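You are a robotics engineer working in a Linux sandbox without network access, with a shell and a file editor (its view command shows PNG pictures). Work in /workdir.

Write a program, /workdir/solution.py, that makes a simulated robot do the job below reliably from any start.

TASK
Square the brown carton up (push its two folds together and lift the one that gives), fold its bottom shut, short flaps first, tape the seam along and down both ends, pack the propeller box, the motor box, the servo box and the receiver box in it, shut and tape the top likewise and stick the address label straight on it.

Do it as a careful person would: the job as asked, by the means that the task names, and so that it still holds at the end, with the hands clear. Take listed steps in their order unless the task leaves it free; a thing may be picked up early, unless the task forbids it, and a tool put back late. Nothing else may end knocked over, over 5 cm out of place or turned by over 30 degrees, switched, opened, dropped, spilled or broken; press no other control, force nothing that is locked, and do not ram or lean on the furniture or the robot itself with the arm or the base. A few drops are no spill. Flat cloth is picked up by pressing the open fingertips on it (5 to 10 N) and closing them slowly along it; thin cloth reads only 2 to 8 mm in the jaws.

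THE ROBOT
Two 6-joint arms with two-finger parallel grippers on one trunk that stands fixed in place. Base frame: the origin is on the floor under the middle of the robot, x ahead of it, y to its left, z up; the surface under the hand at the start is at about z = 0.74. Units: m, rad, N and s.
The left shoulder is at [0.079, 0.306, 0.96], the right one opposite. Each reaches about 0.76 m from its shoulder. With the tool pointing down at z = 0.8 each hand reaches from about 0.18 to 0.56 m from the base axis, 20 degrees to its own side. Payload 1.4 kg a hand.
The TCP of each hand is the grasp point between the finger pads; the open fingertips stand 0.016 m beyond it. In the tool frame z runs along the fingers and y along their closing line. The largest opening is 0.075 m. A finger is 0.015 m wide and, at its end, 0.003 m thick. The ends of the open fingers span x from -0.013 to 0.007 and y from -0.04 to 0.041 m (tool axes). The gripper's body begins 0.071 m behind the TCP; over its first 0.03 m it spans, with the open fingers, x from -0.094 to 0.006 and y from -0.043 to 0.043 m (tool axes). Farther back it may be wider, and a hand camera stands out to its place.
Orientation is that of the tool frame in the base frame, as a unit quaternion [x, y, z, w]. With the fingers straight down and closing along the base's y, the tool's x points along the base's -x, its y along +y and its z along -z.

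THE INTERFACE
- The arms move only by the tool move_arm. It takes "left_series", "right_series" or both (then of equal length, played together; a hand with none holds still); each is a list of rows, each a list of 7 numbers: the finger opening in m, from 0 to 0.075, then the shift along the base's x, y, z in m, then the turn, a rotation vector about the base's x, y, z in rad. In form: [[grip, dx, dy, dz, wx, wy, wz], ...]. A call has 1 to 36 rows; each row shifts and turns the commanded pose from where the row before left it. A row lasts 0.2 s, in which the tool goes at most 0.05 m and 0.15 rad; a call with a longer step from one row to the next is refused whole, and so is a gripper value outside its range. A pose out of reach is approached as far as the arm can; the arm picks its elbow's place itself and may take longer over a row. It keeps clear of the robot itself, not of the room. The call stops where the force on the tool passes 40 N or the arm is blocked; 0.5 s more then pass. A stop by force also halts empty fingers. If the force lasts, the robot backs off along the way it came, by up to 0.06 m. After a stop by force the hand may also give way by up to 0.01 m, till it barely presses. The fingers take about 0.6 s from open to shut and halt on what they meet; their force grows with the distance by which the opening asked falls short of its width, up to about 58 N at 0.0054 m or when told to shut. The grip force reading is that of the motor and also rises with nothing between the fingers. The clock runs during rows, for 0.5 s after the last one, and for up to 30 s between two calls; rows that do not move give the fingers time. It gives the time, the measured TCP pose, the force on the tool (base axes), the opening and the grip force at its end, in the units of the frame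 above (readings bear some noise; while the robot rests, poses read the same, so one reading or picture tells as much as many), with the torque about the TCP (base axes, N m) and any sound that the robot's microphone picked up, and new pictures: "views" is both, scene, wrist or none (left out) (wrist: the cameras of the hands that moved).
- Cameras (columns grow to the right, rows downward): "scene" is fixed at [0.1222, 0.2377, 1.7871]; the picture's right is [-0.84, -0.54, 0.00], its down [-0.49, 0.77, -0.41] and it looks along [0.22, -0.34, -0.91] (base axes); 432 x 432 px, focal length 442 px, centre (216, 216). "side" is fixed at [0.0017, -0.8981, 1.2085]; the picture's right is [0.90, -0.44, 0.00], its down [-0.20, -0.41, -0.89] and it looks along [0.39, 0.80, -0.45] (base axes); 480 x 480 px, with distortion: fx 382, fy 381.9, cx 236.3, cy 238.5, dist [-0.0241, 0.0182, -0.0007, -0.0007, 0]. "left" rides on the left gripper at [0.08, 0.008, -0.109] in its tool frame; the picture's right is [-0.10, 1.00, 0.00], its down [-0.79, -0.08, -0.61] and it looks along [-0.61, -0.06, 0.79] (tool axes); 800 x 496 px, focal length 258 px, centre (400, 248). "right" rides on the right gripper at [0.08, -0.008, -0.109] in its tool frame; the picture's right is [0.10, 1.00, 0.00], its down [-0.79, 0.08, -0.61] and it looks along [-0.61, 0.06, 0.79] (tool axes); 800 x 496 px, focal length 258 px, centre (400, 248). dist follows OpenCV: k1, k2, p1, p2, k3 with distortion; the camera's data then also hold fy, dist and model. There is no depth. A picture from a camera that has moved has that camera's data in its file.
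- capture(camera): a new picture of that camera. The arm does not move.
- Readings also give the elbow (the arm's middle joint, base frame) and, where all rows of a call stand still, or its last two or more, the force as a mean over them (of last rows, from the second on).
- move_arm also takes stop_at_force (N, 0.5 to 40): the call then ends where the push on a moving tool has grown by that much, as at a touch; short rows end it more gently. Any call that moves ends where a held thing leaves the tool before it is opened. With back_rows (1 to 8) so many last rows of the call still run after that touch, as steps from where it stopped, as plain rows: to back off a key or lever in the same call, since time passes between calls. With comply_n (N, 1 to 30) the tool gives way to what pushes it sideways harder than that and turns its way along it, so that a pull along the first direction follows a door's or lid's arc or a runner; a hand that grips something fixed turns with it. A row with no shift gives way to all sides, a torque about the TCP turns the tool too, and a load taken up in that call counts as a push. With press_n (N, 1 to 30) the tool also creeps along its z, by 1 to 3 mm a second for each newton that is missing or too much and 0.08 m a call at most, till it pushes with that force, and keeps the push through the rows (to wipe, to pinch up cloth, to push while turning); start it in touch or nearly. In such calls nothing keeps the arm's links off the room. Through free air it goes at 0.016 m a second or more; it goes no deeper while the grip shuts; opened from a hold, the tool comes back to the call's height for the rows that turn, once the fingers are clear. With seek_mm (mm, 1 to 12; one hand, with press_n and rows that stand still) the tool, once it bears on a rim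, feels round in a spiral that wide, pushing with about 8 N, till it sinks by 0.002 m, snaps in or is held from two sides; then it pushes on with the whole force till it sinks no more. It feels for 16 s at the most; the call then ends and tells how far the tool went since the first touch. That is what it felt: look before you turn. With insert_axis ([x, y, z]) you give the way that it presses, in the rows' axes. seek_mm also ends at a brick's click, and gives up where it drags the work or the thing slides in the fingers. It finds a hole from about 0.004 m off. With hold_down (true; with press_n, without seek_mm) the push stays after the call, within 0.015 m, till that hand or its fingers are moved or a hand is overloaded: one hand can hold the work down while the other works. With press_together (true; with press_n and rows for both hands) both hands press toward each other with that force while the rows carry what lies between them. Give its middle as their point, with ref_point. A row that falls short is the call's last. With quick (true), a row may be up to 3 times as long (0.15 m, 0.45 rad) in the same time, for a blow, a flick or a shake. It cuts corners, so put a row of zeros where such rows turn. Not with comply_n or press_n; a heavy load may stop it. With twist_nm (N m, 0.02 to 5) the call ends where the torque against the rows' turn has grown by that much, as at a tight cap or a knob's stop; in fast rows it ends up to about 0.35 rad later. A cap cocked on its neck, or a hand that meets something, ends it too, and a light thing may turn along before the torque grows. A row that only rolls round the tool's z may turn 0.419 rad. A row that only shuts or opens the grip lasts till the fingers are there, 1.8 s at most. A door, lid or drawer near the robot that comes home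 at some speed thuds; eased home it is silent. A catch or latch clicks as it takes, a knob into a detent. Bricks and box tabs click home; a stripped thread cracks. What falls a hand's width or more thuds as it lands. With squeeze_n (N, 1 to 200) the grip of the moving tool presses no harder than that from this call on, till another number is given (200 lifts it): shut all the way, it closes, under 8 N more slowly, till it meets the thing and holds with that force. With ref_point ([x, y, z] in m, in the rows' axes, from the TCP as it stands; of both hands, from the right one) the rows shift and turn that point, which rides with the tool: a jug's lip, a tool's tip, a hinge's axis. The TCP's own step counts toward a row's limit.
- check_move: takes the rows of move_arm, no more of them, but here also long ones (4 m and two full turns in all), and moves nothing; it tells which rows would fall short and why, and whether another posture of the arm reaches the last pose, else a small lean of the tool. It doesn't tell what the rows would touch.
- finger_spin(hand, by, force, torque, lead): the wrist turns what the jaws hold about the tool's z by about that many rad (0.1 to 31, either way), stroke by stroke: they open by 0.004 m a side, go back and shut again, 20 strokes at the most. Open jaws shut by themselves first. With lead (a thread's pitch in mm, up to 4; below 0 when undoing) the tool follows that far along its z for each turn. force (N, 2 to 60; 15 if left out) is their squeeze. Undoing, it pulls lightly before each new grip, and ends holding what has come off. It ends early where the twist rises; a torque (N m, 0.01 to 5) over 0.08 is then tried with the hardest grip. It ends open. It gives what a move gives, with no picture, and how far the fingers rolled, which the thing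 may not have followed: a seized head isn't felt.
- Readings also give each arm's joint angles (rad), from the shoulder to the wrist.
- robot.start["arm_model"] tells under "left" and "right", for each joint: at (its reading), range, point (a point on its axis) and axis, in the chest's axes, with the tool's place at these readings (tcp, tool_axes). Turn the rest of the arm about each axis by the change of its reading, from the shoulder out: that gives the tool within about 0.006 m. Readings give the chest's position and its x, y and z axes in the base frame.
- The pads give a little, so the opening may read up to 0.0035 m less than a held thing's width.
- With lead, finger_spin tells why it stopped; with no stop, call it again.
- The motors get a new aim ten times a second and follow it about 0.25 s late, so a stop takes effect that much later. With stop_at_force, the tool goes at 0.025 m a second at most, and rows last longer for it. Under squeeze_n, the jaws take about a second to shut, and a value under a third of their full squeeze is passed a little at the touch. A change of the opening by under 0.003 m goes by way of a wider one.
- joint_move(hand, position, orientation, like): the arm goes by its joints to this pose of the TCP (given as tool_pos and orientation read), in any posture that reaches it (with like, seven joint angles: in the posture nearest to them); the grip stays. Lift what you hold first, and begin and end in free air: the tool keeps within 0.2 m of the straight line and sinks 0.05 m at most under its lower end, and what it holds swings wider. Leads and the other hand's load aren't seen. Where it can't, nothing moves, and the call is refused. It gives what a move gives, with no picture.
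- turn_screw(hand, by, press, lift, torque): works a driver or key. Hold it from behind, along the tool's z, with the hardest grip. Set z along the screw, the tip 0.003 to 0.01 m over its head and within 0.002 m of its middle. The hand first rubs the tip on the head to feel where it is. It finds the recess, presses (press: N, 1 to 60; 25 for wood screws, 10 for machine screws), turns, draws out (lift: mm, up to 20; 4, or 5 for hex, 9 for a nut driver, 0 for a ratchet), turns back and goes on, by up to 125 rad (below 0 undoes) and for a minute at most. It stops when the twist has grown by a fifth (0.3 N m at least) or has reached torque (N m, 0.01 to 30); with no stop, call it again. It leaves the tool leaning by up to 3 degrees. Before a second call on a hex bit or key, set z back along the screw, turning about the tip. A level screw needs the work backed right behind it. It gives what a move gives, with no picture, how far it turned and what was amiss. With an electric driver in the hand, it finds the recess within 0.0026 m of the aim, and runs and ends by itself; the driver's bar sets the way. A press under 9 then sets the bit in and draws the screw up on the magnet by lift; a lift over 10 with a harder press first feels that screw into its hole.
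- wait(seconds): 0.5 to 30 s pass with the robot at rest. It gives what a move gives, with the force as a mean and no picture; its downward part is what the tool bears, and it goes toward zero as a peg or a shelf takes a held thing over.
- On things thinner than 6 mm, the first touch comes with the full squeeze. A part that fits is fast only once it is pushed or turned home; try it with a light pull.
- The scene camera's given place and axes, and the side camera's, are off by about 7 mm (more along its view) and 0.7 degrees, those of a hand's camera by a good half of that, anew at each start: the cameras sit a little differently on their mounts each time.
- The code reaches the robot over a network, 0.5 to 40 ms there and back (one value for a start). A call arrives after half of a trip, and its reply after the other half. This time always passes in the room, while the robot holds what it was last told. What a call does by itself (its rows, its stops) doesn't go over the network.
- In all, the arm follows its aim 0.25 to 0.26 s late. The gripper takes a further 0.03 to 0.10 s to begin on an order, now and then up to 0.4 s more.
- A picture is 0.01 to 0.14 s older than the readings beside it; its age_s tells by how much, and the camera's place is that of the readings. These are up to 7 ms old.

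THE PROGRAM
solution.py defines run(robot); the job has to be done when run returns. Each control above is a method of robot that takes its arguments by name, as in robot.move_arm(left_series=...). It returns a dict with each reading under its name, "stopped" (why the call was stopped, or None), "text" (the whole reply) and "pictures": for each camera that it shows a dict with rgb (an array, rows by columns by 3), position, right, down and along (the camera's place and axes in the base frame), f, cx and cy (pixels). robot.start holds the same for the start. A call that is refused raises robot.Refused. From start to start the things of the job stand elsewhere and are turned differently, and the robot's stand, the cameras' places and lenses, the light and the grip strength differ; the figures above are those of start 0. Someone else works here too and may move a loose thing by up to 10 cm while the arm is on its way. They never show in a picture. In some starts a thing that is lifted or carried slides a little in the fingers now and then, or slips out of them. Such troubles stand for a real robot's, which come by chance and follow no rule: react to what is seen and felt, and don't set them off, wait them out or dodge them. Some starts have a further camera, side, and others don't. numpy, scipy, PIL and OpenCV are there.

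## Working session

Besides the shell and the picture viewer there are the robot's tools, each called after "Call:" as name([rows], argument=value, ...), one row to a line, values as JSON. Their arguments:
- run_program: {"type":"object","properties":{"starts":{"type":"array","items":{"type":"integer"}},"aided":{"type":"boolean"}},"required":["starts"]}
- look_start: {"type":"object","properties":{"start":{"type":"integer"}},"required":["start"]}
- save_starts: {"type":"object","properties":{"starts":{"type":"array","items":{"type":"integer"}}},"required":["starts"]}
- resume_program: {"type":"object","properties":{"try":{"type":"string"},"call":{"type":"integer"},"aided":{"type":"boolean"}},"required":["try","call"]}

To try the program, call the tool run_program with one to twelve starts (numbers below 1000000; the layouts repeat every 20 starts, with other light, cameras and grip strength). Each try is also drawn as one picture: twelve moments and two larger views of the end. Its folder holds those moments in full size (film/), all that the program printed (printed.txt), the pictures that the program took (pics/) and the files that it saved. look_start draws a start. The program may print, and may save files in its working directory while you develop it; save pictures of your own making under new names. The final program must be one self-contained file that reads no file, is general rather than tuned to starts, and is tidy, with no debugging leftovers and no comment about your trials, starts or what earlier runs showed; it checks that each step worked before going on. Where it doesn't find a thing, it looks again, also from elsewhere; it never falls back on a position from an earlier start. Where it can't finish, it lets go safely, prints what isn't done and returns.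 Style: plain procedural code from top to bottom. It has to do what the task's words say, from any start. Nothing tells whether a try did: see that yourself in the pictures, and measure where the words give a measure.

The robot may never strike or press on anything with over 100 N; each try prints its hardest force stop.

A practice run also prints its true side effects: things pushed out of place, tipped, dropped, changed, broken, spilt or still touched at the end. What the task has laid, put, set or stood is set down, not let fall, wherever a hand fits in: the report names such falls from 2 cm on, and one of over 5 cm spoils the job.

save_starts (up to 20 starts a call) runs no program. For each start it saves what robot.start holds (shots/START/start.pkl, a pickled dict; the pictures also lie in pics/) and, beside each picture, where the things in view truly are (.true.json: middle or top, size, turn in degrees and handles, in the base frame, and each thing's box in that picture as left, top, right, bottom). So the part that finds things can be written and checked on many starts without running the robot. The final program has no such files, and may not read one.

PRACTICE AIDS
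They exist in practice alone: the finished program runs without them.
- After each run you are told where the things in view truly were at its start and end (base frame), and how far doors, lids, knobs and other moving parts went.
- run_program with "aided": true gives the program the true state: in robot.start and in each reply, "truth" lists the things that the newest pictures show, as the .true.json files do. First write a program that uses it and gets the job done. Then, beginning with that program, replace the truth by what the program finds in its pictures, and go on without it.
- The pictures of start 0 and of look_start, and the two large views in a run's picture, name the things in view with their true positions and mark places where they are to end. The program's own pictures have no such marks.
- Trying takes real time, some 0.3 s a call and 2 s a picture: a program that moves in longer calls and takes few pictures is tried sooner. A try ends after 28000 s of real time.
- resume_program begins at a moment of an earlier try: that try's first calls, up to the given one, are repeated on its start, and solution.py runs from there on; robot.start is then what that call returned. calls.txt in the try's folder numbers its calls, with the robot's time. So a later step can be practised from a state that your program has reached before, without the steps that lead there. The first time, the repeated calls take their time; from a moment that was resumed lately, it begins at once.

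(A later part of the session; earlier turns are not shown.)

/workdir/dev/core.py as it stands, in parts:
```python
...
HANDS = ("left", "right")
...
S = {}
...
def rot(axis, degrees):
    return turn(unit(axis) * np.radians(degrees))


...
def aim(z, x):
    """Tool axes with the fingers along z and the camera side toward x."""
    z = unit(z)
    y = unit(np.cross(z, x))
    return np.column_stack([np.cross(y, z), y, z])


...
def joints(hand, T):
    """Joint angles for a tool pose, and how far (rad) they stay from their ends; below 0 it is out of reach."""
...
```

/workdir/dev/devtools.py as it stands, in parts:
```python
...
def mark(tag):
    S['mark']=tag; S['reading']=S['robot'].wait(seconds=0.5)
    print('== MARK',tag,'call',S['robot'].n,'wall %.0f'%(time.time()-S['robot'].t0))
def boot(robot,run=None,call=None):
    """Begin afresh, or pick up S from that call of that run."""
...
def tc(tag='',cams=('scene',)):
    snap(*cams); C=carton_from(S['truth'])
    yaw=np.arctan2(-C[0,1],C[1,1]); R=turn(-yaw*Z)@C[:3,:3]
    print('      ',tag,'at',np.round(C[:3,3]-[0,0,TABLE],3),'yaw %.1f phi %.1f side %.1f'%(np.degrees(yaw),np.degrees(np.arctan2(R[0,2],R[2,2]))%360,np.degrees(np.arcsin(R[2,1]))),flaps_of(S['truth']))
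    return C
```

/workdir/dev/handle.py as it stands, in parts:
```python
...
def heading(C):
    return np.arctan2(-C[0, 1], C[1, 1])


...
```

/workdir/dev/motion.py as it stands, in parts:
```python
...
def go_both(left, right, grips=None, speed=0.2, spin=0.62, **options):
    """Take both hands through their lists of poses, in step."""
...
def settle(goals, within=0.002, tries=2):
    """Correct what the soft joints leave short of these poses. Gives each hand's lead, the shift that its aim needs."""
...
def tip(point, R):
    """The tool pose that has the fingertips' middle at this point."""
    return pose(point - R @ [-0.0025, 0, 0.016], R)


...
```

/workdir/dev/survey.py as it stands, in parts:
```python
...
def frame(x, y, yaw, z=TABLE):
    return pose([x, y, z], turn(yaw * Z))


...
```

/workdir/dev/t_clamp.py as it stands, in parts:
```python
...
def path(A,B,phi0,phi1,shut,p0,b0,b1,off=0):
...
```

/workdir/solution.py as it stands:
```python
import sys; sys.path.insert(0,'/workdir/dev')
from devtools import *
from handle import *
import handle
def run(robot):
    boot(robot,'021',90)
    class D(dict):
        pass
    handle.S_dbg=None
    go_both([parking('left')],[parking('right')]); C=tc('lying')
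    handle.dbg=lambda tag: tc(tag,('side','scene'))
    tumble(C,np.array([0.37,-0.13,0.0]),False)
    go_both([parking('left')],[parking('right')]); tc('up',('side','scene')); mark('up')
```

```bash
cd /workdir; cat dev/devtools.py dev/handle.py; cat dev/L; cat dev/mont.py
```

```text
"""Development only: logging wrapper round the robot, checkpoints."""
import pickle, time, os, sys, glob, numpy as np
from core import *
from motion import *
np.set_printoptions(precision=4, suppress=True, linewidth=200)
KNOWN=('t','stops so far','left_','right_','chest','truth','pictures','text','stopped','taken','left joints allow','right joints allow')
class Logged:
    def __init__(s, robot):
        s.r=robot; s.out=open('log.txt','w',buffering=1); s.std=sys.stdout; sys.stdout=s.out; s.start=robot.start; s.Refused=robot.Refused; s.log=[]; s.n=0; s.t0=time.time(); s.quiet=False
    def keep(s,name,kw,r):
        e={k:v for k,v in r.items() if k!='pictures'}
        e['pictures']={c:{k:v for k,v in p.items() if k!='rgb'} for c,p in r.get('pictures',{}).items()}
        if 'truth' in r:
            S['truth']=r['truth']; S.setdefault('known',{}).update({t['name']:t for t in r['truth']})
        with open('log.pkl','ab') as f: pickle.dump((s.n,name,kw,e,{k:v for k,v in S.items() if k not in('robot','reading','truth')}),f)
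        for c,p in r.get('pictures',{}).items(): cv2.imwrite(f'p{s.n:03d}_{c}.png',p['rgb'][...,::-1],[cv2.IMWRITE_PNG_COMPRESSION,1])
    def __getattr__(s,name):
        f=getattr(s.r,name)
        def g(**kw):
            r=f(**kw); s.n+=1; s.keep(name,kw,r)
            if name!='capture':
                extra={k:v for k,v in r.items() if not (k=='t' or k.startswith(KNOWN[1:]))}
                out=f"#{s.n} t={r.get('t')} "
                for h in HANDS:
                    if h+'_series' in kw or kw.get('hand')==h:
                        T=truly(h,as_read(h,r),S['error'][h]); A=aimed(h)
                        out+=f"{h[0].upper()} e={np.round((T[:3,3]-A[:3,3])*1000).astype(int)} a={np.degrees(apart(A,T)[1]):.1f} F={np.round(r[h+'_force']).astype(int)} g={r[h+'_finger_gap']} "
                if r.get('stopped'): out+=' STOP '+str(r['stopped']).replace('the force on the tool ','').replace('stopped in ','').split(';')[0][:90]
                if extra: out+=' '+str(extra)
                if not s.quiet or extra or r.get('stopped'): print(out)
            return r
        return g
def thing(name):
    return S['known'].get(name)
def angles(tag=''):
    if 'truth' not in S: return
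    print('   ',tag,' '.join(sorted(''.join(w[0] for w in t['name'].split()[2:4]).upper()+'=%d'%t['now'] for t in S['truth'] if 'now' in t)), [v for k,v in (thing('brown carton') or {}).items() if k in('centre','yaw','tilt')])
def snap(*cams):
    out=[S['robot'].capture(camera=c) for c in cams if c in S['mount']]
    print('    pics',S['robot'].n,cams)
def mark(tag):
    S['mark']=tag; S['reading']=S['robot'].wait(seconds=0.5)
    print('== MARK',tag,'call',S['robot'].n,'wall %.0f'%(time.time()-S['robot'].t0))
def boot(robot,run=None,call=None):
    """Begin afresh, or pick up S from that call of that run."""
    L=Logged(robot); r=robot.start
    if run:
        with open(sorted(glob.glob(f'/workdir/runs/{run}*'))[0]+'/log.pkl','rb') as f:
            while True:
                e=pickle.load(f)
                if e[0]==call: break
        S.update(e[4]); S.setdefault('place',np.array([0.3827,-0.122,-0.2183])); S.update(robot=L,reading=r); L.n=call
        print('resumed; off by',[np.round(np.subtract(r[h+'_tool_pos'],e[3].get(h+'_tool_pos',r[h+'_tool_pos']))*1e3,1) for h in HANDS])
    else: begin(L)
    L.keep('start',{},r)
def st(tag='',cam='scene'):
    snap(cam); c=thing('brown carton'); K=frame0()
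    print('      ',tag,'wall',thing('brown carton left wall')['now'],c['centre'],c['yaw'],c['tilt'],*[np.round(apply(inv(K)@measured(h),[-0.0025,0,0.016])*1e3).astype(int) for h in HANDS],' '.join(sorted(''.join(w[0] for w in t['name'].split()[2:4]).upper()+'=%d'%t['now'] for t in S['truth'] if 'flap' in t['name'] and abs(t['now'])>=1)))
def frame0():
    x,y,yaw=S['place']; return pose([x,y,TABLE],turn(yaw*Z))
def carton_from(truth):
    """True carton pose: origin at the walls' middle, x to the front wall, y to the left wall, z to the top."""
    A,B=[],[]; W={'front':(0.08675,0),'back':(-0.08675,0),'left':(0,0.12175),'right':(0,-0.12175)}
    for t in truth:
        w=t['name'].split()
        if w[:2]!=['brown','carton']: continue
        if len(w)==2: A.append((0.08675,0,0)); B.append(t['centre'])
        elif w[-1]=='wall': A.append((*W[w[2]],0)); B.append(t['centre'])
        elif w[-1]=='flap': A.append((*W[w[2]],(1 if w[3]=='top' else -1)*(0.0505 if w[2] in('front','back') else 0.047))); B.append(t['pivot'])
    A,B=np.array(A,float),np.array(B,float)
    R=Rotation.align_vectors(B-B.mean(0),A-A.mean(0))[0].as_matrix()
    return pose(B.mean(0)-R@A.mean(0),R)
def flaps_of(truth):
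    return ' '.join(sorted(''.join(w[0] for w in t['name'].split()[2:4]).upper()+'=%.0f'%t['now'] for t in truth if 'now' in t and t['name'].startswith('brown') and (abs(t['now'])>=1.5) and ('wall' not in t['name'] or abs(t['now']-90)>1.5)))
def tc(tag='',cams=('scene',)):
    snap(*cams); C=carton_from(S['truth'])
    yaw=np.arctan2(-C[0,1],C[1,1]); R=turn(-yaw*Z)@C[:3,:3]
    print('      ',tag,'at',np.round(C[:3,3]-[0,0,TABLE],3),'yaw %.1f phi %.1f side %.1f'%(np.degrees(yaw),np.degrees(np.arctan2(R[0,2],R[2,2]))%360,np.degrees(np.arcsin(R[2,1]))),flaps_of(S['truth']))
    return C
from survey import *

END = LONG / 2 + BOARD


def heading(C):
    return np.arctan2(-C[0, 1], C[1, 1])


def clamp_axes(lean, pitch):
    n = rot(Y, pitch) @ Z
    b = np.radians(lean)
    return aim(n * np.sin(b) - Y * np.cos(b), n * np.cos(b) + Y * np.sin(b))


def tumble(C, spot, shut):
    """Take the carton by its ends, turn it a quarter turn away from the robot and set it down at spot (x, y, yaw)."""
    start = np.array([*C[:2, 3], heading(C)])
    R = turn(-start[2] * Z) @ C[:3, :3]
    phi = 90 * round(np.arctan2(R[0, 2], R[2, 2]) / (np.pi / 2))
    corners = cuboid((-0.0885, 0, -0.0575 if shut else -0.136), (0.0885, 0, 0.136))
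    grasp = 0.01 * Z * shut

    def hands(t, lift, off, pitch):
        F, turned = frame(*(start + t * (spot - start))), rot(Y, phi + 90 * t)
        middle = (lift - (corners @ turned[2]).min()) * Z + turned @ grasp
        return (F @ tip(middle + (END + 0.0045 + off) * Y, clamp_axes(33, pitch + 90 * t)),
                F @ tip(middle - (END + 0.001 + off) * Y, rot(X, 40) @ aim(-Z, -X)), F[:3, 1])

    steps = [(0, 0.02)] + [(t, 0.02) for t in np.linspace(0, 1, 10)[1:]] + [(1, 0.004), (1, -0.002)]
    pitch = max(range(105, 155, 5), key=lambda p: min(joints("left", hands(t, up, 0, p)[0])[1] for t, up in steps[::3]))

    def pressed(t, lift, push):
        L, R, a = hands(t, lift, 0, pitch)
        return bearing("left", L, -push * a), bearing("right", R, push * a)

    print('pitch', pitch)
    go_both(*zip(hands(0, 0.13, 0.04, pitch)[:2], hands(0, 0, 0.03, pitch)[:2]), {"left": OPEN, "right": 0})
    go_both(*zip(hands(0, 0, -0.003, pitch)[:2], pressed(0, 0, 14)), speed=0.04, spin=0.2)
    dbg('clamped')
    for part in (steps[:1], steps[1:6], steps[6:10], steps[10:]):
        go_both(*zip(*[pressed(t, up, 14) for t, up in part]), speed=0.08, spin=0.4)
        dbg(part[-1])
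    go_both(*zip(pressed(1, 0, 0), hands(1, 0, 0.03, pitch)[:2]), speed=0.05, spin=0.2)
    go_both(*zip(hands(1, 0.1, 0.05, pitch - 45)[:2]))
#!/bin/bash
d=$(ls -d /workdir/runs/${1:-*}* | tail -1); grep -v "^left True\|^right True\|^    pics" $d/log.txt | cut -c1-260
"""mont.py RUN cols width item...  item = number[:x0,y0,x1,y1] ; wrist pictures are turned by 180 degrees"""
import sys,glob
from PIL import Image, ImageDraw
run=sorted(glob.glob(f'/workdir/runs/{int(sys.argv[1]):03d}_*'))[0] if sys.argv[1].isdigit() else sorted(glob.glob('/workdir/runs/*'))[-1]
cols=int(sys.argv[2]); W=int(sys.argv[3]); ims=[]
items=sys.argv[4:]
if len(items)==1 and items[0].split(':')[0] in('scene','side','left','right','all'):
    cam,_,cr=items[0].partition(':')
    items=[f.split('/')[-1][:-4]+':'+cr for f in sorted(glob.glob(run+'/p[0-9]*.png')) if (cam=='all' or cam in f.split('/')[-1]) and 'p000' not in f]
for it in items:
    n,_,crop=it.partition(':')
    fs=sorted(glob.glob(f'{run}/p{int(n):03d}_*.png')) if n.isdigit() else sorted(glob.glob(f'{run}/pics/{n}*.png')+glob.glob(f'{run}/{n}*.png'))
    for f in fs:
        im=Image.open(f).convert('RGB')
        if im.width==800: im=im.rotate(180)
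        if crop: im=im.crop([int(v) for v in crop.split(',')])
        im=im.resize((W,int(im.height*W/im.width)),Image.LANCZOS)
        ImageDraw.Draw(im).text((3,3),f.split('/')[-1][:-4],fill=(255,255,0)); ims.append(im)
rows=[ims[i:i+cols] for i in range(0,len(ims),cols)]
M=Image.new('RGB',(W*cols,sum(max(i.height for i in r) for r in rows))); y=0
for r in rows:
    for k,i in enumerate(r): M.paste(i,(k*W,y))
    y+=max(i.height for i in r)
M.save('/workdir/tmp/m.png'); print(M.size)
```

```bash
cd /workdir; cat dev/cam.py dev/body.py dev/fit.py dev/survey.py
```

```text
from core import *


def view_of(picture):
    """A picture with its camera's pose as a matrix."""
    R = np.column_stack([picture["right"], picture["down"], picture["along"]])
    u, _, vt = np.linalg.svd(R)
    return dict(rgb=picture["rgb"], T=pose(picture["position"], u @ vt), f=picture["f"], fy=picture.get("fy", picture["f"]),
                c=np.array([picture["cx"], picture["cy"]]) - 0.5, dist=picture.get("dist"))


def project(view, points, T=None):
    T = view["T"] if T is None else T
    p = (np.asarray(points, float) - T[:3, 3]) @ T[:3, :3]
    n = p[..., :2] / np.maximum(p[..., 2:], 0.005)
    if view["dist"] is not None:
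        r2 = np.minimum((n ** 2).sum(-1, keepdims=True), 2)
        n = n * (1 + view["dist"][0] * r2 + view["dist"][1] * r2 * r2)
    return n * [view["f"], view["fy"]] + view["c"]


def on_plane(view, pixels, height):
    n = (np.asarray(pixels, float) - view["c"]) / [view["f"], view["fy"]]
    rays = np.concatenate([n, np.ones(n.shape[:-1] + (1,))], -1) @ view["T"][:3, :3].T
    return view["T"][:3, 3] + rays * ((height - view["T"][2, 3]) / np.minimum(rays[..., 2:], -1e-3))


def sample(image, pixels):
    p = np.asarray(pixels, np.float32)
    flat = p.reshape(-1, p.shape[-2], 2) if p.ndim > 2 else p[None]
    out = cv2.remap(image, flat[..., 0], flat[..., 1], cv2.INTER_LINEAR, borderMode=cv2.BORDER_REPLICATE)
    return out.reshape(p.shape[:-1] + image.shape[2:])
from cam import *


def cuboid(lo, hi):
    return np.array([[x, y, z] for x in (lo[0], hi[0]) for y in (lo[1], hi[1]) for z in (lo[2], hi[2])], float)


def barrel(a, b, radius, n=8):
    R = aim(np.subtract(b, a), [0.31, 0.52, 0.79])
    ring = radius * np.array([np.cos(t) * R[:, 0] + np.sin(t) * R[:, 1] for t in np.arange(n) * 2 * np.pi / n])
    return np.vstack([ring + a, ring + b])


def hand_parts(hand, opening):
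    """Convex pieces of a hand, as corner points in the tool frame."""
    parts = []
    for s in (-1, 1):
        g = opening / 2
        parts.append(np.array([[x, s * (g + y), z] for x, y, z in (
            (0.006, 0, 0.016), (-0.011, 0, 0.016), (0.006, 0.003, 0.016), (-0.011, 0.003, 0.016), (0.006, 0.008, -0.008),
            (0.006, 0, -0.06), (0.006, 0.022, -0.06), (-0.05, 0, -0.045), (-0.05, 0.022, -0.06), (-0.05, 0, -0.06))]))
        parts.append(cuboid((-0.094, s * (g - 0.015), -0.067), (0.006, s * (g + 0.022), -0.056)))
    parts.append(cuboid((-0.078, -0.043, -0.093), (-0.011, 0.043, -0.064)))
    parts.append(barrel((-0.0445, 0, -0.09), (-0.0445, 0, -0.2), 0.031))
    y = 0.008 if hand == "left" else -0.008
    parts.append(barrel((0.083, y, -0.112), (0.1, y, -0.134), 0.018))
    parts.append(barrel((0.09, y, -0.125), (-0.02, 0, -0.14), 0.006, 4))
    return parts


def arm_parts(hand, T, opening):
    """Convex pieces of a whole arm in the base frame, for this tool pose."""
    q = joints(hand, T)[0]
    shoulder, elbow, first, second, _ = links(hand, q)
    across = turn(q[0] * Z) @ Y
    out = -np.cross(across, unit(second - first))
    bent = elbow + 0.06 * np.cross(unit(first - elbow), across)
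    return [apply(T, p) for p in hand_parts(hand, opening)] + [
        barrel(second + 0.03 * out, second + 0.078 * out, 0.033), barrel(first, second + 0.04 * out - 0.03 * unit(second - first), 0.03),
        barrel(first - 0.035 * across, first + 0.035 * across, 0.035), barrel(first, bent, 0.038),
        barrel(elbow, bent, 0.05), barrel(shoulder, elbow, 0.042)]


def paint(view, parts, grow=0, T=None):
    """The picture's mask of these convex pieces."""
    T = view["T"] if T is None else T
    mask = np.zeros(view["rgb"].shape[:2], np.uint8)
    for part in parts:
        part = part[(part - T[:3, 3]) @ T[:3, 2] > 0.015]
        if len(part) > 2:
            cv2.fillConvexPoly(mask, cv2.convexHull(np.clip(project(view, part, T), -4000, 4000).round().astype(np.int32)), 1)
    return cv2.dilate(mask, cv2.getStructuringElement(cv2.MORPH_ELLIPSE, (2 * grow + 1,) * 2)) if grow else mask
from body import *

LONG, WIDE, HIGH, BOARD, FLAP = 0.24, 0.17, 0.101, 0.0035, 0.085


def prepare(view, grey=None):
    """Add white-balanced colour measures to a view. grey is the table's colour in this camera."""
    rgb = cv2.GaussianBlur(view["rgb"].astype(np.float32), (0, 0), 0.6)
    if grey is None:
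        spots = np.array([[x, y, TABLE] for x in np.arange(0.22, 0.62, 0.01) for y in np.arange(-0.5, 0.2, 0.01)])
        spots = spots[(spots - view["T"][:3, 3]) @ view["T"][:3, 2] > 0.03]
        px = project(view, spots)
        px = px[((px > 0) & (px < np.array(rgb.shape[1::-1]) - 1)).all(1)]
        c = sample(rgb, px) + 1
        warm = np.log(c[:, 0] / c[:, 2])
        c = c[(c[:, 1] > 0.8 * np.median(c[:, 1])) & (np.abs(np.log(c[:, 0] * c[:, 2] / c[:, 1] ** 2)) < 0.2) & (warm > -0.1)]
        warm = np.log(c[:, 0] / c[:, 2])
        grey = np.median(c[warm < np.percentile(warm, 10) + 0.15], 0)
    view["grey"] = grey
    view["lin"] = lin = (rgb / grey).astype(np.float32)
    log = np.log(lin + 0.03)
    view["u"], view["w"] = u, w = log[..., 0] - log[..., 1], log[..., 1] - log[..., 2]
    warm = lin[..., 0] - lin[..., 2]
    view["card"] = np.dstack([warm, ramp(u, 0.08, 0.16) * ramp(w, 0.08, 0.18) * ramp(w - u, -0.25, -0.1) * ramp(w - 2 * u, 0.45, 0.25) * ramp(warm, 0.1, 0.2)])
    return view


def ramp(x, a, b):
    return np.clip((x - a) / (b - a), 0, 1).astype(np.float32)


def rim_samples(view, T, faces, hidden, step=7):
    """Points on the outline of these quadrilaterals as seen from T: face, corner, and part of the way to the next."""
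    scale = 3
    px = project(view, faces, T)
    front = (((faces - T[:3, 3]) @ T[:3, 2]) > 0.01).all(1)
    h, w = hidden.shape
    cover = np.zeros((h * scale, w * scale), np.uint8)
    for face, quad, whole in zip(faces, px, front):
        if not whole:
            fine = np.linspace(face, np.roll(face, -1, 0), 30).reshape(-1, 3)
            quad = project(view, fine[(fine - T[:3, 3]) @ T[:3, 2] > 0.01], T)
        if len(quad) > 2:
            cv2.fillConvexPoly(cover, cv2.convexHull(((quad + 0.5) * scale).astype(np.int32)), 1)
    picks = []
    for i, face in enumerate(faces):
        for k in range(4):
            n = int(np.clip(np.linalg.norm(px[i, k] - px[i, (k + 1) % 4]) / step, 2, 60))
            picks += [(i, k, t) for t in (np.arange(n) + 0.5) / n]
    picks = np.array(picks)
    i, k = picks[:, 0].astype(int), picks[:, 1].astype(int)
    P = rim_points(faces, picks)
    p = project(view, P, T)
    along = project(view, P + 1e-3 * (faces[i, (k + 1) % 4] - faces[i, k]), T) - p
    normal = along[:, ::-1] * [1, -1] / (np.linalg.norm(along, axis=1, keepdims=True) + 1e-12)
    inward = project(view, P + 1e-2 * (faces[i].mean(1) - P), T) - p
    normal *= np.where((normal * inward).sum(1) > 0, -1, 1)[:, None]
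    ok = ((P - T[:3, 3]) @ T[:3, 2] > 0.02) & ((p > 3) & (p < [w - 4, h - 4])).all(1)
    ok &= sample(cover, (p + 1.5 * normal + 0.5) * scale) == 0
    ok &= sample(cover, (p - 2 * normal + 0.5) * scale) == 1
    ok &= sample(hidden, p) == 0
    return picks[ok], p[ok], normal[ok]


def rim_points(faces, picks):
    i, k, t = picks[:, 0].astype(int), picks[:, 1].astype(int), picks[:, 2:]
    return faces[i, k] * (1 - t) + faces[i, (k + 1) % 4] * t


def find_rim(image, hidden, p, normal, reach):
    """Where, along each normal, the thing ends. image holds a colour contrast and how like the thing each pixel is."""
    d = np.arange(-reach - 3, reach + 3.01, 0.5)
    px = p[:, None] + d[:, None] * normal[:, None]
    level, like = np.moveaxis(sample(image, px), -1, 0)
    blind = (sample(hidden, px) > 0) | ((px < 1) | (px > np.array(hidden.shape[::-1]) - 2)).any(-1)
    n = len(d) - 12
    inside = sum(level[:, j:j + n] for j in (1, 2, 3, 4)) / 4
    outside = sum(level[:, j:j + n] for j in (8, 9, 10, 11)) / 4
    score = (inside - outside) / (np.abs(inside) + 0.1) * like[:, 2:2 + n] * ~(blind[:, :n] | blind[:, 12:])
    best = (score * np.exp(-0.5 * (d[6:-6] / reach) ** 2)).argmax(1)
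    rows = np.arange(len(p))[:, None]
    near = best[:, None] + np.arange(2, 11)
    slope = np.maximum(level[rows, near - 1] - level[rows, near + 1], 0) ** 2 + 1e-9
    return (slope * d[near]).sum(1) / slope.sum(1), ramp(score[rows[:, 0], best], 0.2, 0.45)


def fit_outline(scene, x, spread, views, reaches, key="card"):
    """Fit x so that the faces of scene(x) = (faces, camera poses) have the outline that the views show.

    Returns x, its covariance, and for each view the rim points expected and those found where expected."""
    start, x, spread = np.array(x, float), np.array(x, float), np.array(spread, float)
    for reach in reaches:
        faces, cameras = scene(x)
        found = []
        for view, T in zip(views, cameras):
            picks, p, normal = rim_samples(view, T, faces, view["hidden"])
            shift, weight = find_rim(view[key], view["hidden"], p, normal, reach) if len(p) else (np.zeros(0),) * 2
            found.append((picks, p + shift[:, None] * normal, normal, weight))

        def misses(x):
            faces, cameras = scene(x)
            return [((project(v, rim_points(faces, f[0]), T) - f[1]) * f[2]).sum(1) for v, T, f in zip(views, cameras, found)]

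        weight = np.concatenate([f[3] for f in found])
        now = np.concatenate(misses(x))
        J = np.column_stack([(np.concatenate(misses(x + 1e-3 * e)) - now) / 1e-3 for e in np.diag(spread)])
        step = np.zeros(len(x))
        for scale in (reach / 2, reach / 3, reach / 4, reach / 4):
            w = weight / (1 + ((now + J @ step) / scale) ** 2) ** 2 / max(1, reach / 4) ** 2
            H = J.T @ (w[:, None] * J) + np.eye(len(x))
            step = -np.linalg.solve(H, J.T @ (w * now) + (x - start) / spread)
        x = x + step * spread
    tally = np.array([(len(m), ((np.abs(m) < 1.5) & (f[3] > 0.3)).sum()) for m, f in zip(misses(x), found)])
    return x, np.linalg.inv(H) * np.outer(spread, spread), tally


def nudge(x):
    return pose(x[:3], turn(x[3:6]))
from fit import *
from motion import *

BEAM = cuboid((-0.07, -0.44, 0.79), (0.158, 0.44, 0.862))
POST = barrel((-0.047, 0, 0.86), (-0.047, 0, 1.7), 0.03)
TIPS = np.array([[0.005, -0.039, 0.015], [0.005, 0.039, 0.015]])


def frame(x, y, yaw, z=TABLE):
    return pose([x, y, z], turn(yaw * Z))


def look(camera):
    """A new picture with its corrected camera pose, its colour measures and a mask of the robot."""
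    return seen(camera, S["robot"].capture(camera=camera)["pictures"][camera])


def seen(camera, picture):
    view = view_of(picture)
    view["camera"] = camera
    view["T"] = measured(camera) @ S["mount"][camera] if camera in HANDS else S["mount"][camera]
    prepare(view, S["grey"].get(camera))
    others = [p for h in HANDS if h != camera for p in arm_parts(h, measured(h), gap(h))]
    view["hidden"] = paint(view, others + [BEAM, POST], 16 if camera in HANDS else 5)
    if camera in HANDS:
        view["read"] = as_read(camera)
        view["hidden"] |= paint(view, [apply(measured(camera), p) for p in hand_parts(camera, gap(camera))[:6]], 14)
    return view


def flat_faces():
    """The upper layer of the flat carton. Its middle is the origin, y points to the left fold, x to the top flaps."""
    left, slot = (LONG + WIDE) / 2 + 0.0016, (LONG - WIDE) / 2

    def quad(y0, y1, x0, x1):
        return [[x, y, np.interp(y, [slot, left], [0.0135, 0.007])] for x, y in ((x0, y0), (x0, y1), (x1, y1), (x1, y0))]

    faces = [quad(slot, left, -0.047, 0.047), quad(-left, slot, -HIGH / 2, HIGH / 2)]
    for s in (-1, 1):
        faces += [quad(slot + 0.0033, left - 0.0037, s * 0.047, s * 0.1358), quad(0.0037 - left, slot - 0.0033, s * HIGH / 2, s * 0.1358)]
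    return np.array(faces)


def table_map(view, image, height, step=0.005):
    """The picture laid out on a level plane: its values, where they are known, and the places of the cells."""
    cells = np.dstack([*np.meshgrid(np.arange(-0.05, 0.9, step), np.arange(-0.85, 0.5, step), indexing="ij")])
    cells = np.dstack([cells, np.full(cells.shape[:2], height)])
    px = project(view, cells)
    known = ((cells - view["T"][:3, 3]) @ view["T"][:3, 2] > 0.03) & ((px > 1) & (px < np.array(image.shape[1::-1]) - 2)).all(-1)
    return sample(image, px), known & (sample(view["hidden"], px) == 0), cells


def match_flat(view, near=None):
    """The place (x, y, yaw) where the flat carton's outline best covers the brown of a picture, and how well."""
    like, known, cells = table_map(view, view["card"][..., 1], TABLE + 0.01)
    vote = ((2 * like - 1) * known).astype(np.float32)
    allowed = (cells[..., 0] > 0.15) & (cells[..., 0] < 0.7) & (np.abs(cells[..., 1]) < 0.5)
    if near is not None:
        allowed &= np.linalg.norm(cells[..., :2] - near[:2], axis=-1) < 0.13
    grid = np.dstack(np.meshgrid(*[np.arange(-58, 59) * 0.005] * 2, indexing="ij"))
    best = (-np.inf,)
    for yaw in np.radians(np.arange(-45, 46, 3)) if near is None else near[2] + np.radians(np.arange(-15, 16, 3)):
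        beyond = (np.abs(grid @ turn(yaw * Z)[:2, :2]) - [0.1358, 0.205]).max(-1)
        kernel = np.where(beyond < 0, np.where(beyond > -0.025, 1, 0.3), np.where(beyond < 0.025, -1, 0)).astype(np.float32)
        score = np.where(allowed, cv2.filter2D(vote, -1, kernel / np.abs(kernel).sum(), borderType=cv2.BORDER_CONSTANT), -1)
        k = np.unravel_index(score.argmax(), score.shape)
        if score[k] > best[0]:
            best = (score[k], np.array([*cells[k][:2], yaw]))
    return best[1], best[0]


def find_flat(view):
    place, score = match_flat(view)
    place, _, tally = fit_outline(lambda x: (apply(frame(*x), flat_faces()), [view["T"]]), place, [0.02, 0.02, 0.1], [view], (6, 4, 3, 2))
    return place, score, tally[0]


def sweep(hand, q0, q1):
    """The rows that take the arm from one set of joint angles to another."""
    fine = [links(hand, q0 + s * (q1 - q0))[-1] for s in np.linspace(0, 1, 13)]
    n = int(np.ceil(12 * max(max(d / 0.046, a / 0.14) for d, a in map(apart, fine, fine[1:])))) or 1
    return [links(hand, q0 + s * (q1 - q0))[-1] for s in np.arange(1, n + 1) / n]


def parking(hand):
    return pose([0.27, 0.42 if hand == "left" else -0.5, 0.98], aim([0.15, 0, -1], -X))


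def viewpoints(hand, K, count):
    """Joint angles, as unlike as may be, from which the hand's camera sees the flat carton at K, with free ways between them."""
    def roomy(T):
        P = np.vstack(arm_parts(hand, T, OPEN)[:-2])
        return (P[:, 2].min() > 0.845 and apply(inv(K), P)[:, 0].max() < 0.24 and np.maximum(P[:, 0] - 0.19, P[:, 2] - 0.9).min() > 0
                and np.hypot(P[:, 0] + 0.047, P[:, 1]).min() > 0.14 and (P[:, 1].max() < 0.24 if hand == "right" else P[:, 1].min() > -0.32))

    chance, pool = np.random.default_rng(0), []
    for _ in range(2500):
        d = chance.uniform([-0.25, -0.33, 0.19], [0.15, 0.33, 0.42])
        R = aim(-d, Y) @ rot(Z, chance.uniform(0, 360)) @ rot(X, chance.uniform(-30, 0)) @ rot(Y, chance.uniform(-25, 25))
        T = pose(K[:3, 3] + d, R) @ inv(S["mount"][hand])
        q, room = joints(hand, T)
        if np.linalg.norm(d) < 0.45 and room > 0.12 and roomy(T):
            pool.append(q)
    home = joints(hand, parking(hand))[0]
    pool, chosen = np.array(pool), []
    while len(chosen) < count and len(pool):
        spread = np.min([np.linalg.norm((pool - q) * [2, 2, 2, 1, 1.3, 0.5], axis=1) for q in chosen or [home]], 0)
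        k = spread.argmax() if chosen else spread.argmin()
        if all(roomy(links(hand, q + s * (pool[k] - q))[-1]) for q in chosen + [home] for s in (0.3, 0.7)):
            chosen.append(pool[k])
        pool = np.delete(pool, k, 0)
    order = [home]
    while chosen:
        order.append(chosen.pop(np.argmin([np.abs(q - order[-1]).max() for q in chosen])))
    return order[1:]


def sight(view, place):
    """The camera's pose relative to the flat carton, with its covariance, or None if the outline does not fit."""
    faces = flat_faces()
    T = inv(frame(*match_flat(view, place)[0])) @ view["T"]
    wide = view["camera"] in HANDS
    x, C, tally = fit_outline(lambda x: (faces, [T @ nudge(x)]), np.zeros(6), [0.03] * 3 + [0.1 if wide else 0.03] * 3, [view],
                              (24, 18, 12, 8, 5, 3, 3, 2) if wide else (4, 3, 2, 2))
    if tally[0, 1] > max(30, 0.6 * tally[0, 0]):
        return view["camera"], view.get("read"), T @ nudge(x), C


def fingertips(hand, views):
    """Where the corners of the open fingertips show in the hand's camera, or None."""
    red = np.percentile([v["rgb"][..., 0] for v in views], 75, axis=0).astype(np.float32)
    tips = []
    for u, v in project(views[0], TIPS, S["mount"][hand]):
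        x0, y0 = int(u) - 28, int(v) - 32
        patch = cv2.resize(red[y0:y0 + 64, x0:x0 + 56], None, fx=4, fy=4, interpolation=cv2.INTER_CUBIC)
        dark, light = np.percentile(patch[-40:], 15), np.median(patch[:40])
        if light < 1.8 * dark:
            return None
        labels = cv2.connectedComponents((patch < 0.45 * dark + 0.55 * light).astype(np.uint8))[1]
        ys, xs = np.nonzero(labels == np.bincount(labels[-1][labels[-1] > 0]).argmax())
        if ys.min() < 8:
            return None
        tips.append([x0 + (xs[ys < ys.min() + 8].mean() + 0.5) / 4 - 0.5, y0 + ys.min() / 4 - 0.5])
    return views[0], np.array(tips)


def calibrate(sightings, tips, place, mounts):
    """Fit the arms' errors, the cameras' mounts and the carton's place to the sightings."""
    cameras = (*HANDS, "scene")
    spread = np.r_[[0.1, 0.1, 0.3], [0.015, 0.015, 0.02, 0.045, 0.03, 0.05, 0.005, 0.005, 0.005] * 2,
                   ([0.004] * 3 + [0.007] * 3) * 2, [0.008] * 3 + [0.012] * 3]
    slack = np.diag([0.0012] * 3 + [0.005] * 3) ** 2
    whiten = [np.linalg.inv(np.linalg.cholesky(C + slack * (c in HANDS))) for c, _, _, C in sightings]
    middle = {h: pose([0.33, BASE[h][1] / 2, 0.87], aim(-Z, -X)) for h in HANDS}

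    def split(y):
        x = y * spread
        error = {h: np.r_[e[:6], e[6:] + (middle[h] - truly(h, middle[h], e))[:3, 3] + e[6:]] for h, e in zip(HANDS, x[3:21].reshape(2, 9))}
        return place + x[:3], error, {c: mounts[c] @ nudge(n) for c, n in zip(cameras, x[21:].reshape(3, 6))}

    def misses(y):
        at, error, mount = split(y)
        out = []
        for (c, read, T, _), W in zip(sightings, whiten):
            D = inv(frame(*at) @ T) @ (truly(c, read, error[c]) @ mount[c] if c in HANDS else mount[c])
            out.append(W @ np.r_[D[:3, 3], rotvec(D[:3, :3])])
        out += [(project(t[0], TIPS, mount[h]) - t[1]).ravel() / 1.2 for h, t in tips.items() if t]
        return np.concatenate(out + [y])

    y = np.zeros(len(spread))
    for step in range(4):
        r = misses(y)
        if step < 2:
            J = np.column_stack([(misses(y + 1e-3 * e) - r) / 1e-3 for e in np.eye(len(y))])
        misfit = np.sqrt((r[:6 * len(sightings)].reshape(-1, 6) ** 2).mean(1))
        weight = np.ones(len(r))
        weight[:6 * len(sightings)] = np.repeat(1 / np.sqrt(1 + (step > 0) * (misfit / 2) ** 4), 6)
        y -= np.linalg.lstsq(J * weight[:, None], r * weight, rcond=None)[0]
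    at, S["error"], mount = split(y)
    S["mount"].update(mount)
    return at, misfit


def survey(count=8):
    """Look at the flat carton from many sides to learn how the arms and cameras truly stand. Gives the carton's place."""
    mounts = dict(S["mount"])
    go_both([parking("left")], [parking("right")], {h: OPEN for h in HANDS})
    scene = look("scene")
    S["grey"]["scene"] = scene["grey"]
    guess = place = find_flat(scene)[0]
    sightings, tips = [s for s in [sight(scene, place)] if s], {}
    for hand in HANDS:
        views = []
        for q in viewpoints(hand, frame(*place), count):
            play({hand: sweep(hand, joints(hand, aimed(hand))[0], q)})
            views.append(look(hand))
            found = sight(views[-1], place)
            if found:
                sightings.append(found)
                place, misfit = calibrate(sightings, tips, guess, mounts)
            print(hand, bool(found), place, np.round(misfit, 1))
        S["grey"][hand] = np.median([v["grey"] for v in views], 0)
        tips[hand] = fingertips(hand, views)
        play({hand: sweep(hand, joints(hand, aimed(hand))[0], joints(hand, parking(hand))[0])})
    place, misfit = calibrate(sightings, tips, guess, mounts)
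    print(place, np.round(misfit, 1), {h: t and t[1] for h, t in tips.items()})
    for c in mounts:
        D = inv(mounts[c]) @ S["mount"][c]
        print(c, np.round(S["error"].get(c, 0) * np.r_[[57.3] * 6, [1e3] * 3], 1), np.round(D[:3, 3] * 1e3, 1), np.round(np.degrees(rotvec(D[:3, :3])), 2))
    return place
```

```bash
cd /workdir; cat runs/021_start2/solution.py; cat dev/t_gun.py; cat dev/t_lay.py; python3 dev/t_lay.py; cat dev/data.py
```

```text
import sys; sys.path.insert(0,'/workdir/dev')
from devtools import *
from survey import *
def run(robot):
    boot(robot,'008',43); K=frame(*S['place']); c,a=K[:3,0],K[:3,1]; S['robot'].quiet=True
    lean=lambda d: rot(c,d)@aim(-Z,-c)
    RL=lean(-32); g=0.045
    P=lambda y,z:apply(K,[0,y,z])
    outer=np.array([-0.0025,-g/2,0.016]); inner=np.array([-0.0025,g/2,0.016]); mid=np.array([-0.0025,0,0.016])
    at=lambda p,R,q: pose(p-R@q,R)
    H=lambda: [np.round(apply(inv(K)@measured(h),q)*1e3,1) for h,q in zip(HANDS,(mid,outer))]
    go('right',shifted(aimed('right'),0.05*Z)); go('right',at(P(-0.216,0.03),lean(30),outer),grip=g)
    zl,zr=-0.0026,0.0002
    tests=((0,0.0055,24),)
    for hl,hr,F in tests:
        y0=apply(inv(K),thing('brown carton')['centre'])[1]-0.085
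        G={'left':tip(P(y0+0.209,zl+hl),RL),'right':at(P(y0-0.213,zr+hr),lean(30),outer)}
        go_both([G['left']],[G['right']],speed=0.05); settle(G,0.0008,3)
        G={'left':shifted(G['left'],-0.002*a),'right':shifted(G['right'],0.005*a)}
        go_both([shifted(aimed('left'),-0.006*a)],[shifted(aimed('right'),0.007*a)],speed=0.03); print((hl,hr,F),H())
        lead={h:aimed(h)[:3,3]-G[h][:3,3] for h in HANDS}
        def both(up,F):
            return bearing('left',shifted(G['left'],lead['left']),-F*a-2*Z),bearing('right',shifted(G['right'],lead['right']+up*Z),F*a,outer)
        go_both(*zip(*[both(*p) for p in ((0,4),(0,F))]),speed=0.05,spin=0.2); print(H())
        go_both(*zip(*[both(*p) for p in ((0.012,F),)]),speed=0.03,spin=0.2); st()
        opened=thing('brown carton left wall')['now']>3
        if (hl,hr,F)==tests[-1]: break
        go_both(*zip(*[both(*p) for p in ((0.006,10),(-0.002,8),(-0.002,0))]),speed=0.05,spin=0.2)
        go_both([shifted(aimed('left'),0.007*a)],[shifted(aimed('right'),-0.025*a)],speed=0.05); st('after')
    if not opened: return
    S['robot'].quiet=False
    def both(d,F,s=0,up=0):
        s=s*(0.1+y0)-y0; lam=np.interp(d,[30,80],[30,40]); e=np.interp(d,[45,90],[0.002,0.026])
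        t=np.radians(d); sl=np.radians(max(d,90-lam))
        p=P(-0.037-s-0.17*np.cos(t)+e*np.cos(sl),0.003+up+0.17*np.sin(t)-e*np.sin(sl))
        return bearing('left',tip(P(0.207-s,zl+up),RL),-F*a-2*Z*(up==0)),bearing('right',at(p,lean(lam),outer),F*a+1*Z,outer)
    for seq in ([(8,20),(12,16),(20,12),(30,9)],[(45,6),(60,4)],[(62,4,0,0.012),(70,3,0.5,0.012),(80,2,1,0.012)],[(90,2,1,0.004)]):
        go_both(*zip(*[both(*p) for p in seq]),speed=0.06,spin=0.2); st(seq[-1]); print(H()); snap('side')
    s=0.1
    def top(d,F,up=0):
        t=np.radians(d); lam=(180-d)/2-5
        return bearing('right',at(P(-0.035-s-0.17*np.cos(t)+np.interp(d,[90,150],[0.033,0.031]),0.007+0.17*np.sin(t)+up),lean(lam),inner),-F*Z,inner)
    go('right',top(90,8),speed=0.04); st('pressed'); snap('side')
    go('left',tip(P(0.235-s,0.02),RL),tip(P(0.27-s,0.1),RL),tip(P(0.33,0.2),lean(-10)),speed=0.1); st('left away'); mark('held')
    if thing('brown carton left wall')['now']<70: return
    for most in (120,140,150):
        go('right',*[top(d,np.interp(d,[100,130],[8,3])) for d in np.linspace(90,most,7)],speed=0.08); st(('bent',most)); snap('side')
        go('right',*[top(d,np.interp(d,[100,130],[8,3])) for d in np.linspace(most,90,7)],speed=0.08); st('back')
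    go('right',top(90,0),top(90,0,0.05),speed=0.05); st('free'); snap('side'); mark('free')
from survey import *
np.set_printoptions(precision=2,suppress=True,linewidth=200)
ROLLER=np.array([0.138,-0.0525,0])
def gunpose(F,y,z,al):
    a=np.radians(al); h=-np.array([0,np.cos(a),np.sin(a)]); n=-X; R=np.column_stack([h,np.cross(n,h),n])
    return F@pose(np.array([0,y,z])-R@ROLLER,R)
def hold(gam,flip=1,h=-0.06):
    return pose([h,-0.012,-0.008],rot(Y,-gam)@aim(-Z,-flip*X))
if __name__=='__main__':
 for flip in (1,-1):
  for gam in (-20,0,15,25,35,45):
   for top in (0.19,0.108):
    res=[]
    for cx in (0.32,0.36,0.4,0.44):
     for cy in (-0.22,-0.16,-0.1,-0.04):
      for yaw in range(-180,180,15):
        F=frame(cx,cy,np.radians(yaw)); out=[]
        for y,z,al in ((-0.137,top-0.05,82),(-0.135,top+0.012,75),(0,top+0.012,50),(0.135,top,36),(0.135,top-0.05,36),(0.14,top-0.05,58)):
            q,r=joints('right',gunpose(F,y,z,al)@hold(gam,flip)); out.append(r)
            if r<-0.3: break
        res.append((round(min(out),2),cx,cy,yaw))
    res.sort(reverse=True); print(flip,gam,top,[tuple(float(v) for v in r) for r in res[:5]], sum(r[0]>0.03 for r in res))
import json,glob,pickle,numpy as np
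from survey import *
LAY={}
for n in range(20):
    th={}
    for f in glob.glob(f'/workdir/shots/{n}/pics/*.true.json'):
        for t in json.load(open(f))['things']: th[t['name']]=t
    c=th['brown carton']; yaw=np.radians(c['yaw']+90); o=apply(frame(*c['centre'][:2],yaw),[0,-0.085,0]); K=frame(*o[:2],yaw)
    LAY[n]=(K,th)
if __name__=='__main__':
  for n,(K,th) in LAY.items():
    yaw=np.degrees(np.arctan2(K[1,0],K[0,0]))
    s=f'{n:2d} K {K[0,3]:.3f} {K[1,3]:.3f} {yaw:4.0f} |'
    for k in('motor box','servo box','receiver box','propeller box','address label','red tape gun'):
        if k in th:
            p=apply(inv(K),th[k]['centre']); s+=f" {k[:3]} {p[0]*1e3:4.0f} {p[1]*1e3:4.0f} {(th[k]['yaw']-yaw+180)%360-180:4.0f}|"
        else: s+=' '+k[:3]+' '*15+'|'
    print(s)
 0 K 0.332 -0.271  -13 | mot -136  246  -55| ser  -67  402  -78| rec   26  300  172| pro  200    1  -92| add  123  351  -90| red               |
 1 K 0.332 -0.071  -13 | mot -136  408  -83| ser   -4  259  -16| rec  -13  348  -67| pro  200    1  -92| add  123  351  -90| red   36 -341   10|
 2 K 0.382 -0.121  -13 | mot -143  276   95| ser  -15  395  -53| rec   19  287  128| pro  200    1  -92| add  123  351  -90| red               |
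 3 K 0.439 -0.170  -19 | mot -168  284  107| ser -105  392 -159| rec  -51  270   58| pro  192   19  -86| add  129  326  -62| red               |
 4 K 0.297 -0.222   -8 | mot  -28  279  -97| ser   49  276  -95| rec  -17  412  -83| pro  210   86 -104| add  207  338 -108| red               |
 5 K 0.336 -0.197   -1 | mot  -10  260 -107| ser   57  441   -5| rec   74  321  102| pro  192  -15 -104| add  209  377 -119| red               |
 6 K 0.453 -0.179   -9 | mot  -49  308   21| ser -135  433  -89| rec  -29  419  158| pro  178   -8  -96| add  140  333  -83| red    1 -275  -16|
 7 K 0.332 -0.171  -13 | mot   26  271   77| ser -142  377   26| rec    9  421   69| pro  200    1  -92| add  123  351  -90| red               |
 8 K 0.338 -0.140   -9 | mot  -25  288   12| ser  -86  400  -54| rec   25  383   97| pro  189 -119   84| add  158  322  -62| red               |
 9 K 0.332 -0.221  -13 | mot -110  364  -79| ser   -3  405  177| rec   15  315  -22| pro  200    1  -92| add  123  351  -90| red               |
10 K 0.396 -0.180  -18 | mot -123  270   26| ser -115  412  147| rec   -5  311  140| pro  183   23  -87| add  125  372 -112| red   46 -285    2|
11 K 0.308 -0.128  -17 | mot -163  276  -91| ser -106  366   84| rec  -45  273  101| pro  172   14  -88| add   95  393 -104| red               |
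12 K 0.458 -0.183  -12 | mot -154  236  104| ser -132  420 -102| rec  -49  270 -157| pro  172    4  -93| add   95  319  -68| red               |
13 K 0.341 -0.180  -18 | mot  -81  309   88| ser   48  295   87| rec -109  411  145| pro  202  -25  -87| add  134  418  -95| red               |
14 K 0.363 -0.288   -5 | mot  -57  278  -84| ser -109  408   63| rec   46  365  -47| pro  166  -13 -100| add  207  286  -94| red               |
15 K 0.363 -0.050   -3 | mot  172  372 -171| ser   67  332  -96| rec  -59  291  159| pro  213  -82 -103| add  269  294  -92| red  -28 -297   -4|
16 K 0.257 -0.232   -3 | mot    6  299  -79| ser   88  335 -104| rec   -6  403  -15| pro  192  -58 -104| add  245  339 -104| red               |
17 K 0.382 -0.221  -13 | mot    3  427 -123| ser -146  424   93| rec  -53  279    7| pro  200    1  -92| add  123  351  -90| red               |
18 K 0.317 -0.201    5 | mot  -19  275  127| ser  138  407 -104| rec   89  280  -23| pro  197   46  -89| add  244  292 -135| red   -4 -276   -2|
19 K 0.382 -0.221  -13 | mot -113  251 -131| ser -148  403 -115| rec   17  426   99| pro  200    1  -92| add  123  351  -90| red               |
import pickle,glob,json
from cam import *
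np.set_printoptions(precision=4, suppress=True, linewidth=200)
def rundir(n): return sorted(glob.glob(f'/workdir/runs/{n:03d}_*'))[0] if n else sorted(glob.glob('/workdir/runs/*'))[-1]
def loadlog(n):
    d=rundir(n) if not isinstance(n,str) else n; out=[]
    with open(d+'/log.pkl','rb') as f:
        while True:
            try: out.append(pickle.load(f))
            except EOFError: break
    return d,out
def views(n,cams=None):
    """(call, camera, view, last reading, truth)"""
    d,L=loadlog(n); last=None; truth=None
    for k,name,kw,e,aims in L:
        if 't' in e: last=e
        truth=e.get('truth',truth)
        for c,p in e['pictures'].items():
            if cams and c not in cams: continue
            im=cv2.imread(f'{d}/p{k:03d}_{c}.png')
            if im is None: continue
            yield k,c,view_of(dict(p,rgb=im[...,::-1].copy())),last,truth
def shot(i):
    d=pickle.load(open(f'/workdir/shots/{i}/start.pkl','rb')); T={}
    for f in glob.glob(f'/workdir/shots/{i}/pics/*.true.json'):
        for t in json.load(open(f))['things']: T[t['name']]=t
    return d,T
def tool(r,h): return pose(r[h+'_tool_pos'],Rotation.from_quat(r[h+'_orientation']).as_matrix())
def draw(img,view,segs,col=(0,255,0),s=1,T=None):
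    for a,b in segs:
        P=np.linspace(a,b,8); TT=view['T'] if T is None else T
        ok=((P-TT[:3,3])@TT[:3,2])>0.01
        p=(project(view,P,T)+0.5)*s-0.5
        for i in range(7):
            if ok[i] and ok[i+1] and abs(p[i:i+2]).max()<1e4: cv2.line(img,tuple((p[i]*16).astype(int)),tuple((p[i+1]*16).astype(int)),col,1,cv2.LINE_AA,4)
def big(view,s): return np.ascontiguousarray(cv2.resize(view['rgb'],None,fx=s,fy=s,interpolation=cv2.INTER_CUBIC))
def save(img,name='m'): cv2.imwrite(f'/workdir/tmp/{name}.png',img[...,::-1])
def tile(ims,cols,w):
    ims=[cv2.resize(i,(w,int(i.shape[0]*w/i.shape[1])),interpolation=cv2.INTER_AREA) for i in ims]; rows=[]
    for k in range(0,len(ims),cols):
        r=ims[k:k+cols]; h=max(i.shape[0] for i in r); R=np.zeros((h,w*cols,3),np.uint8)
        for j,i in enumerate(r): R[:i.shape[0],j*w:(j+1)*w]=i
        rows.append(R)
    return np.vstack(rows)
def boxsegs(lo,hi,T=np.eye(4)):
    c=apply(T,[[ (lo,hi)[i][0],(lo,hi)[j][1],(lo,hi)[k][2]] for i in(0,1) for j in(0,1) for k in(0,1)])
    return [(c[a],c[b]) for a in range(8) for b in range(a) if bin(a^b).count('1')==1]
```

View /workdir/start0/pics/000_side.png

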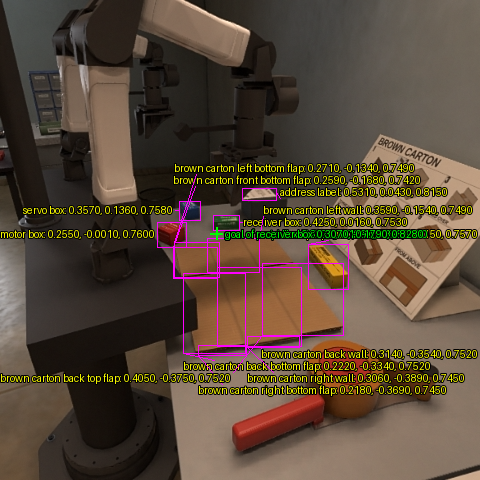

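```bash
cd /workdir; cat > solution.py <<'EOF'
import sys; sys.path.insert(0,'/workdir/dev')
from devtools import *
from handle import *
def run(robot):
    boot(robot,'023',114)
    C=tc('start'); F=frame(*C[:2,3],heading(C)); top=0.1863
    def short(s,th,r=0.062,off=0):
        t=np.radians(th); n=s*Y
        p=(top-0.0035)*Z+0.12*n+r*(np.cos(t)*Z-np.sin(t)*n)+(BOARD+0.004+off)*(np.cos(t)*n+np.sin(t)*Z)
        lean=np.interp(th,[0,90,130],[55,40,35])
        return F@tip(p,rot(X,-s*lean)@aim(-Z,n))
    for th in (0,45,90,130): print([np.round(joints(h,short(s,th))[1],2) for h,s in zip(HANDS,(1,-1))])
    go_both([short(1,0,off=0.06)],[short(-1,0,off=0.06)],{'left':0,'right':0})
    settle({'left':short(1,0,off=0.06),'right':short(-1,0,off=0.06)})
    tc('ready',('side',))
    for seq in ((0,10,20),(35,50),(70,90)):
        go_both([short(1,t) for t in seq],[short(-1,t) for t in seq],speed=0.06)
        tc(seq,('side',))
    go_both([short(1,t) for t in (60,30,10)],[short(-1,t) for t in (60,30,10)],speed=0.08); tc('released',('side',))
    go_both([short(1,t) for t in (30,60,90,110)],[short(-1,t) for t in (30,60,90,110)],speed=0.08); tc('110')
    go_both([short(1,t) for t in (120,135)],[short(-1,t) for t in (120,135)],speed=0.08); tc('135',('side',))
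    go_both([short(1,t) for t in (110,80,50,20)],[short(-1,t) for t in (110,80,50,20)],speed=0.08); tc('released',('side',))
    robot.wait(seconds=20); S['robot'].n+=1; tc('later'); mark('short done')
EOF
```

```text
(no output)
```

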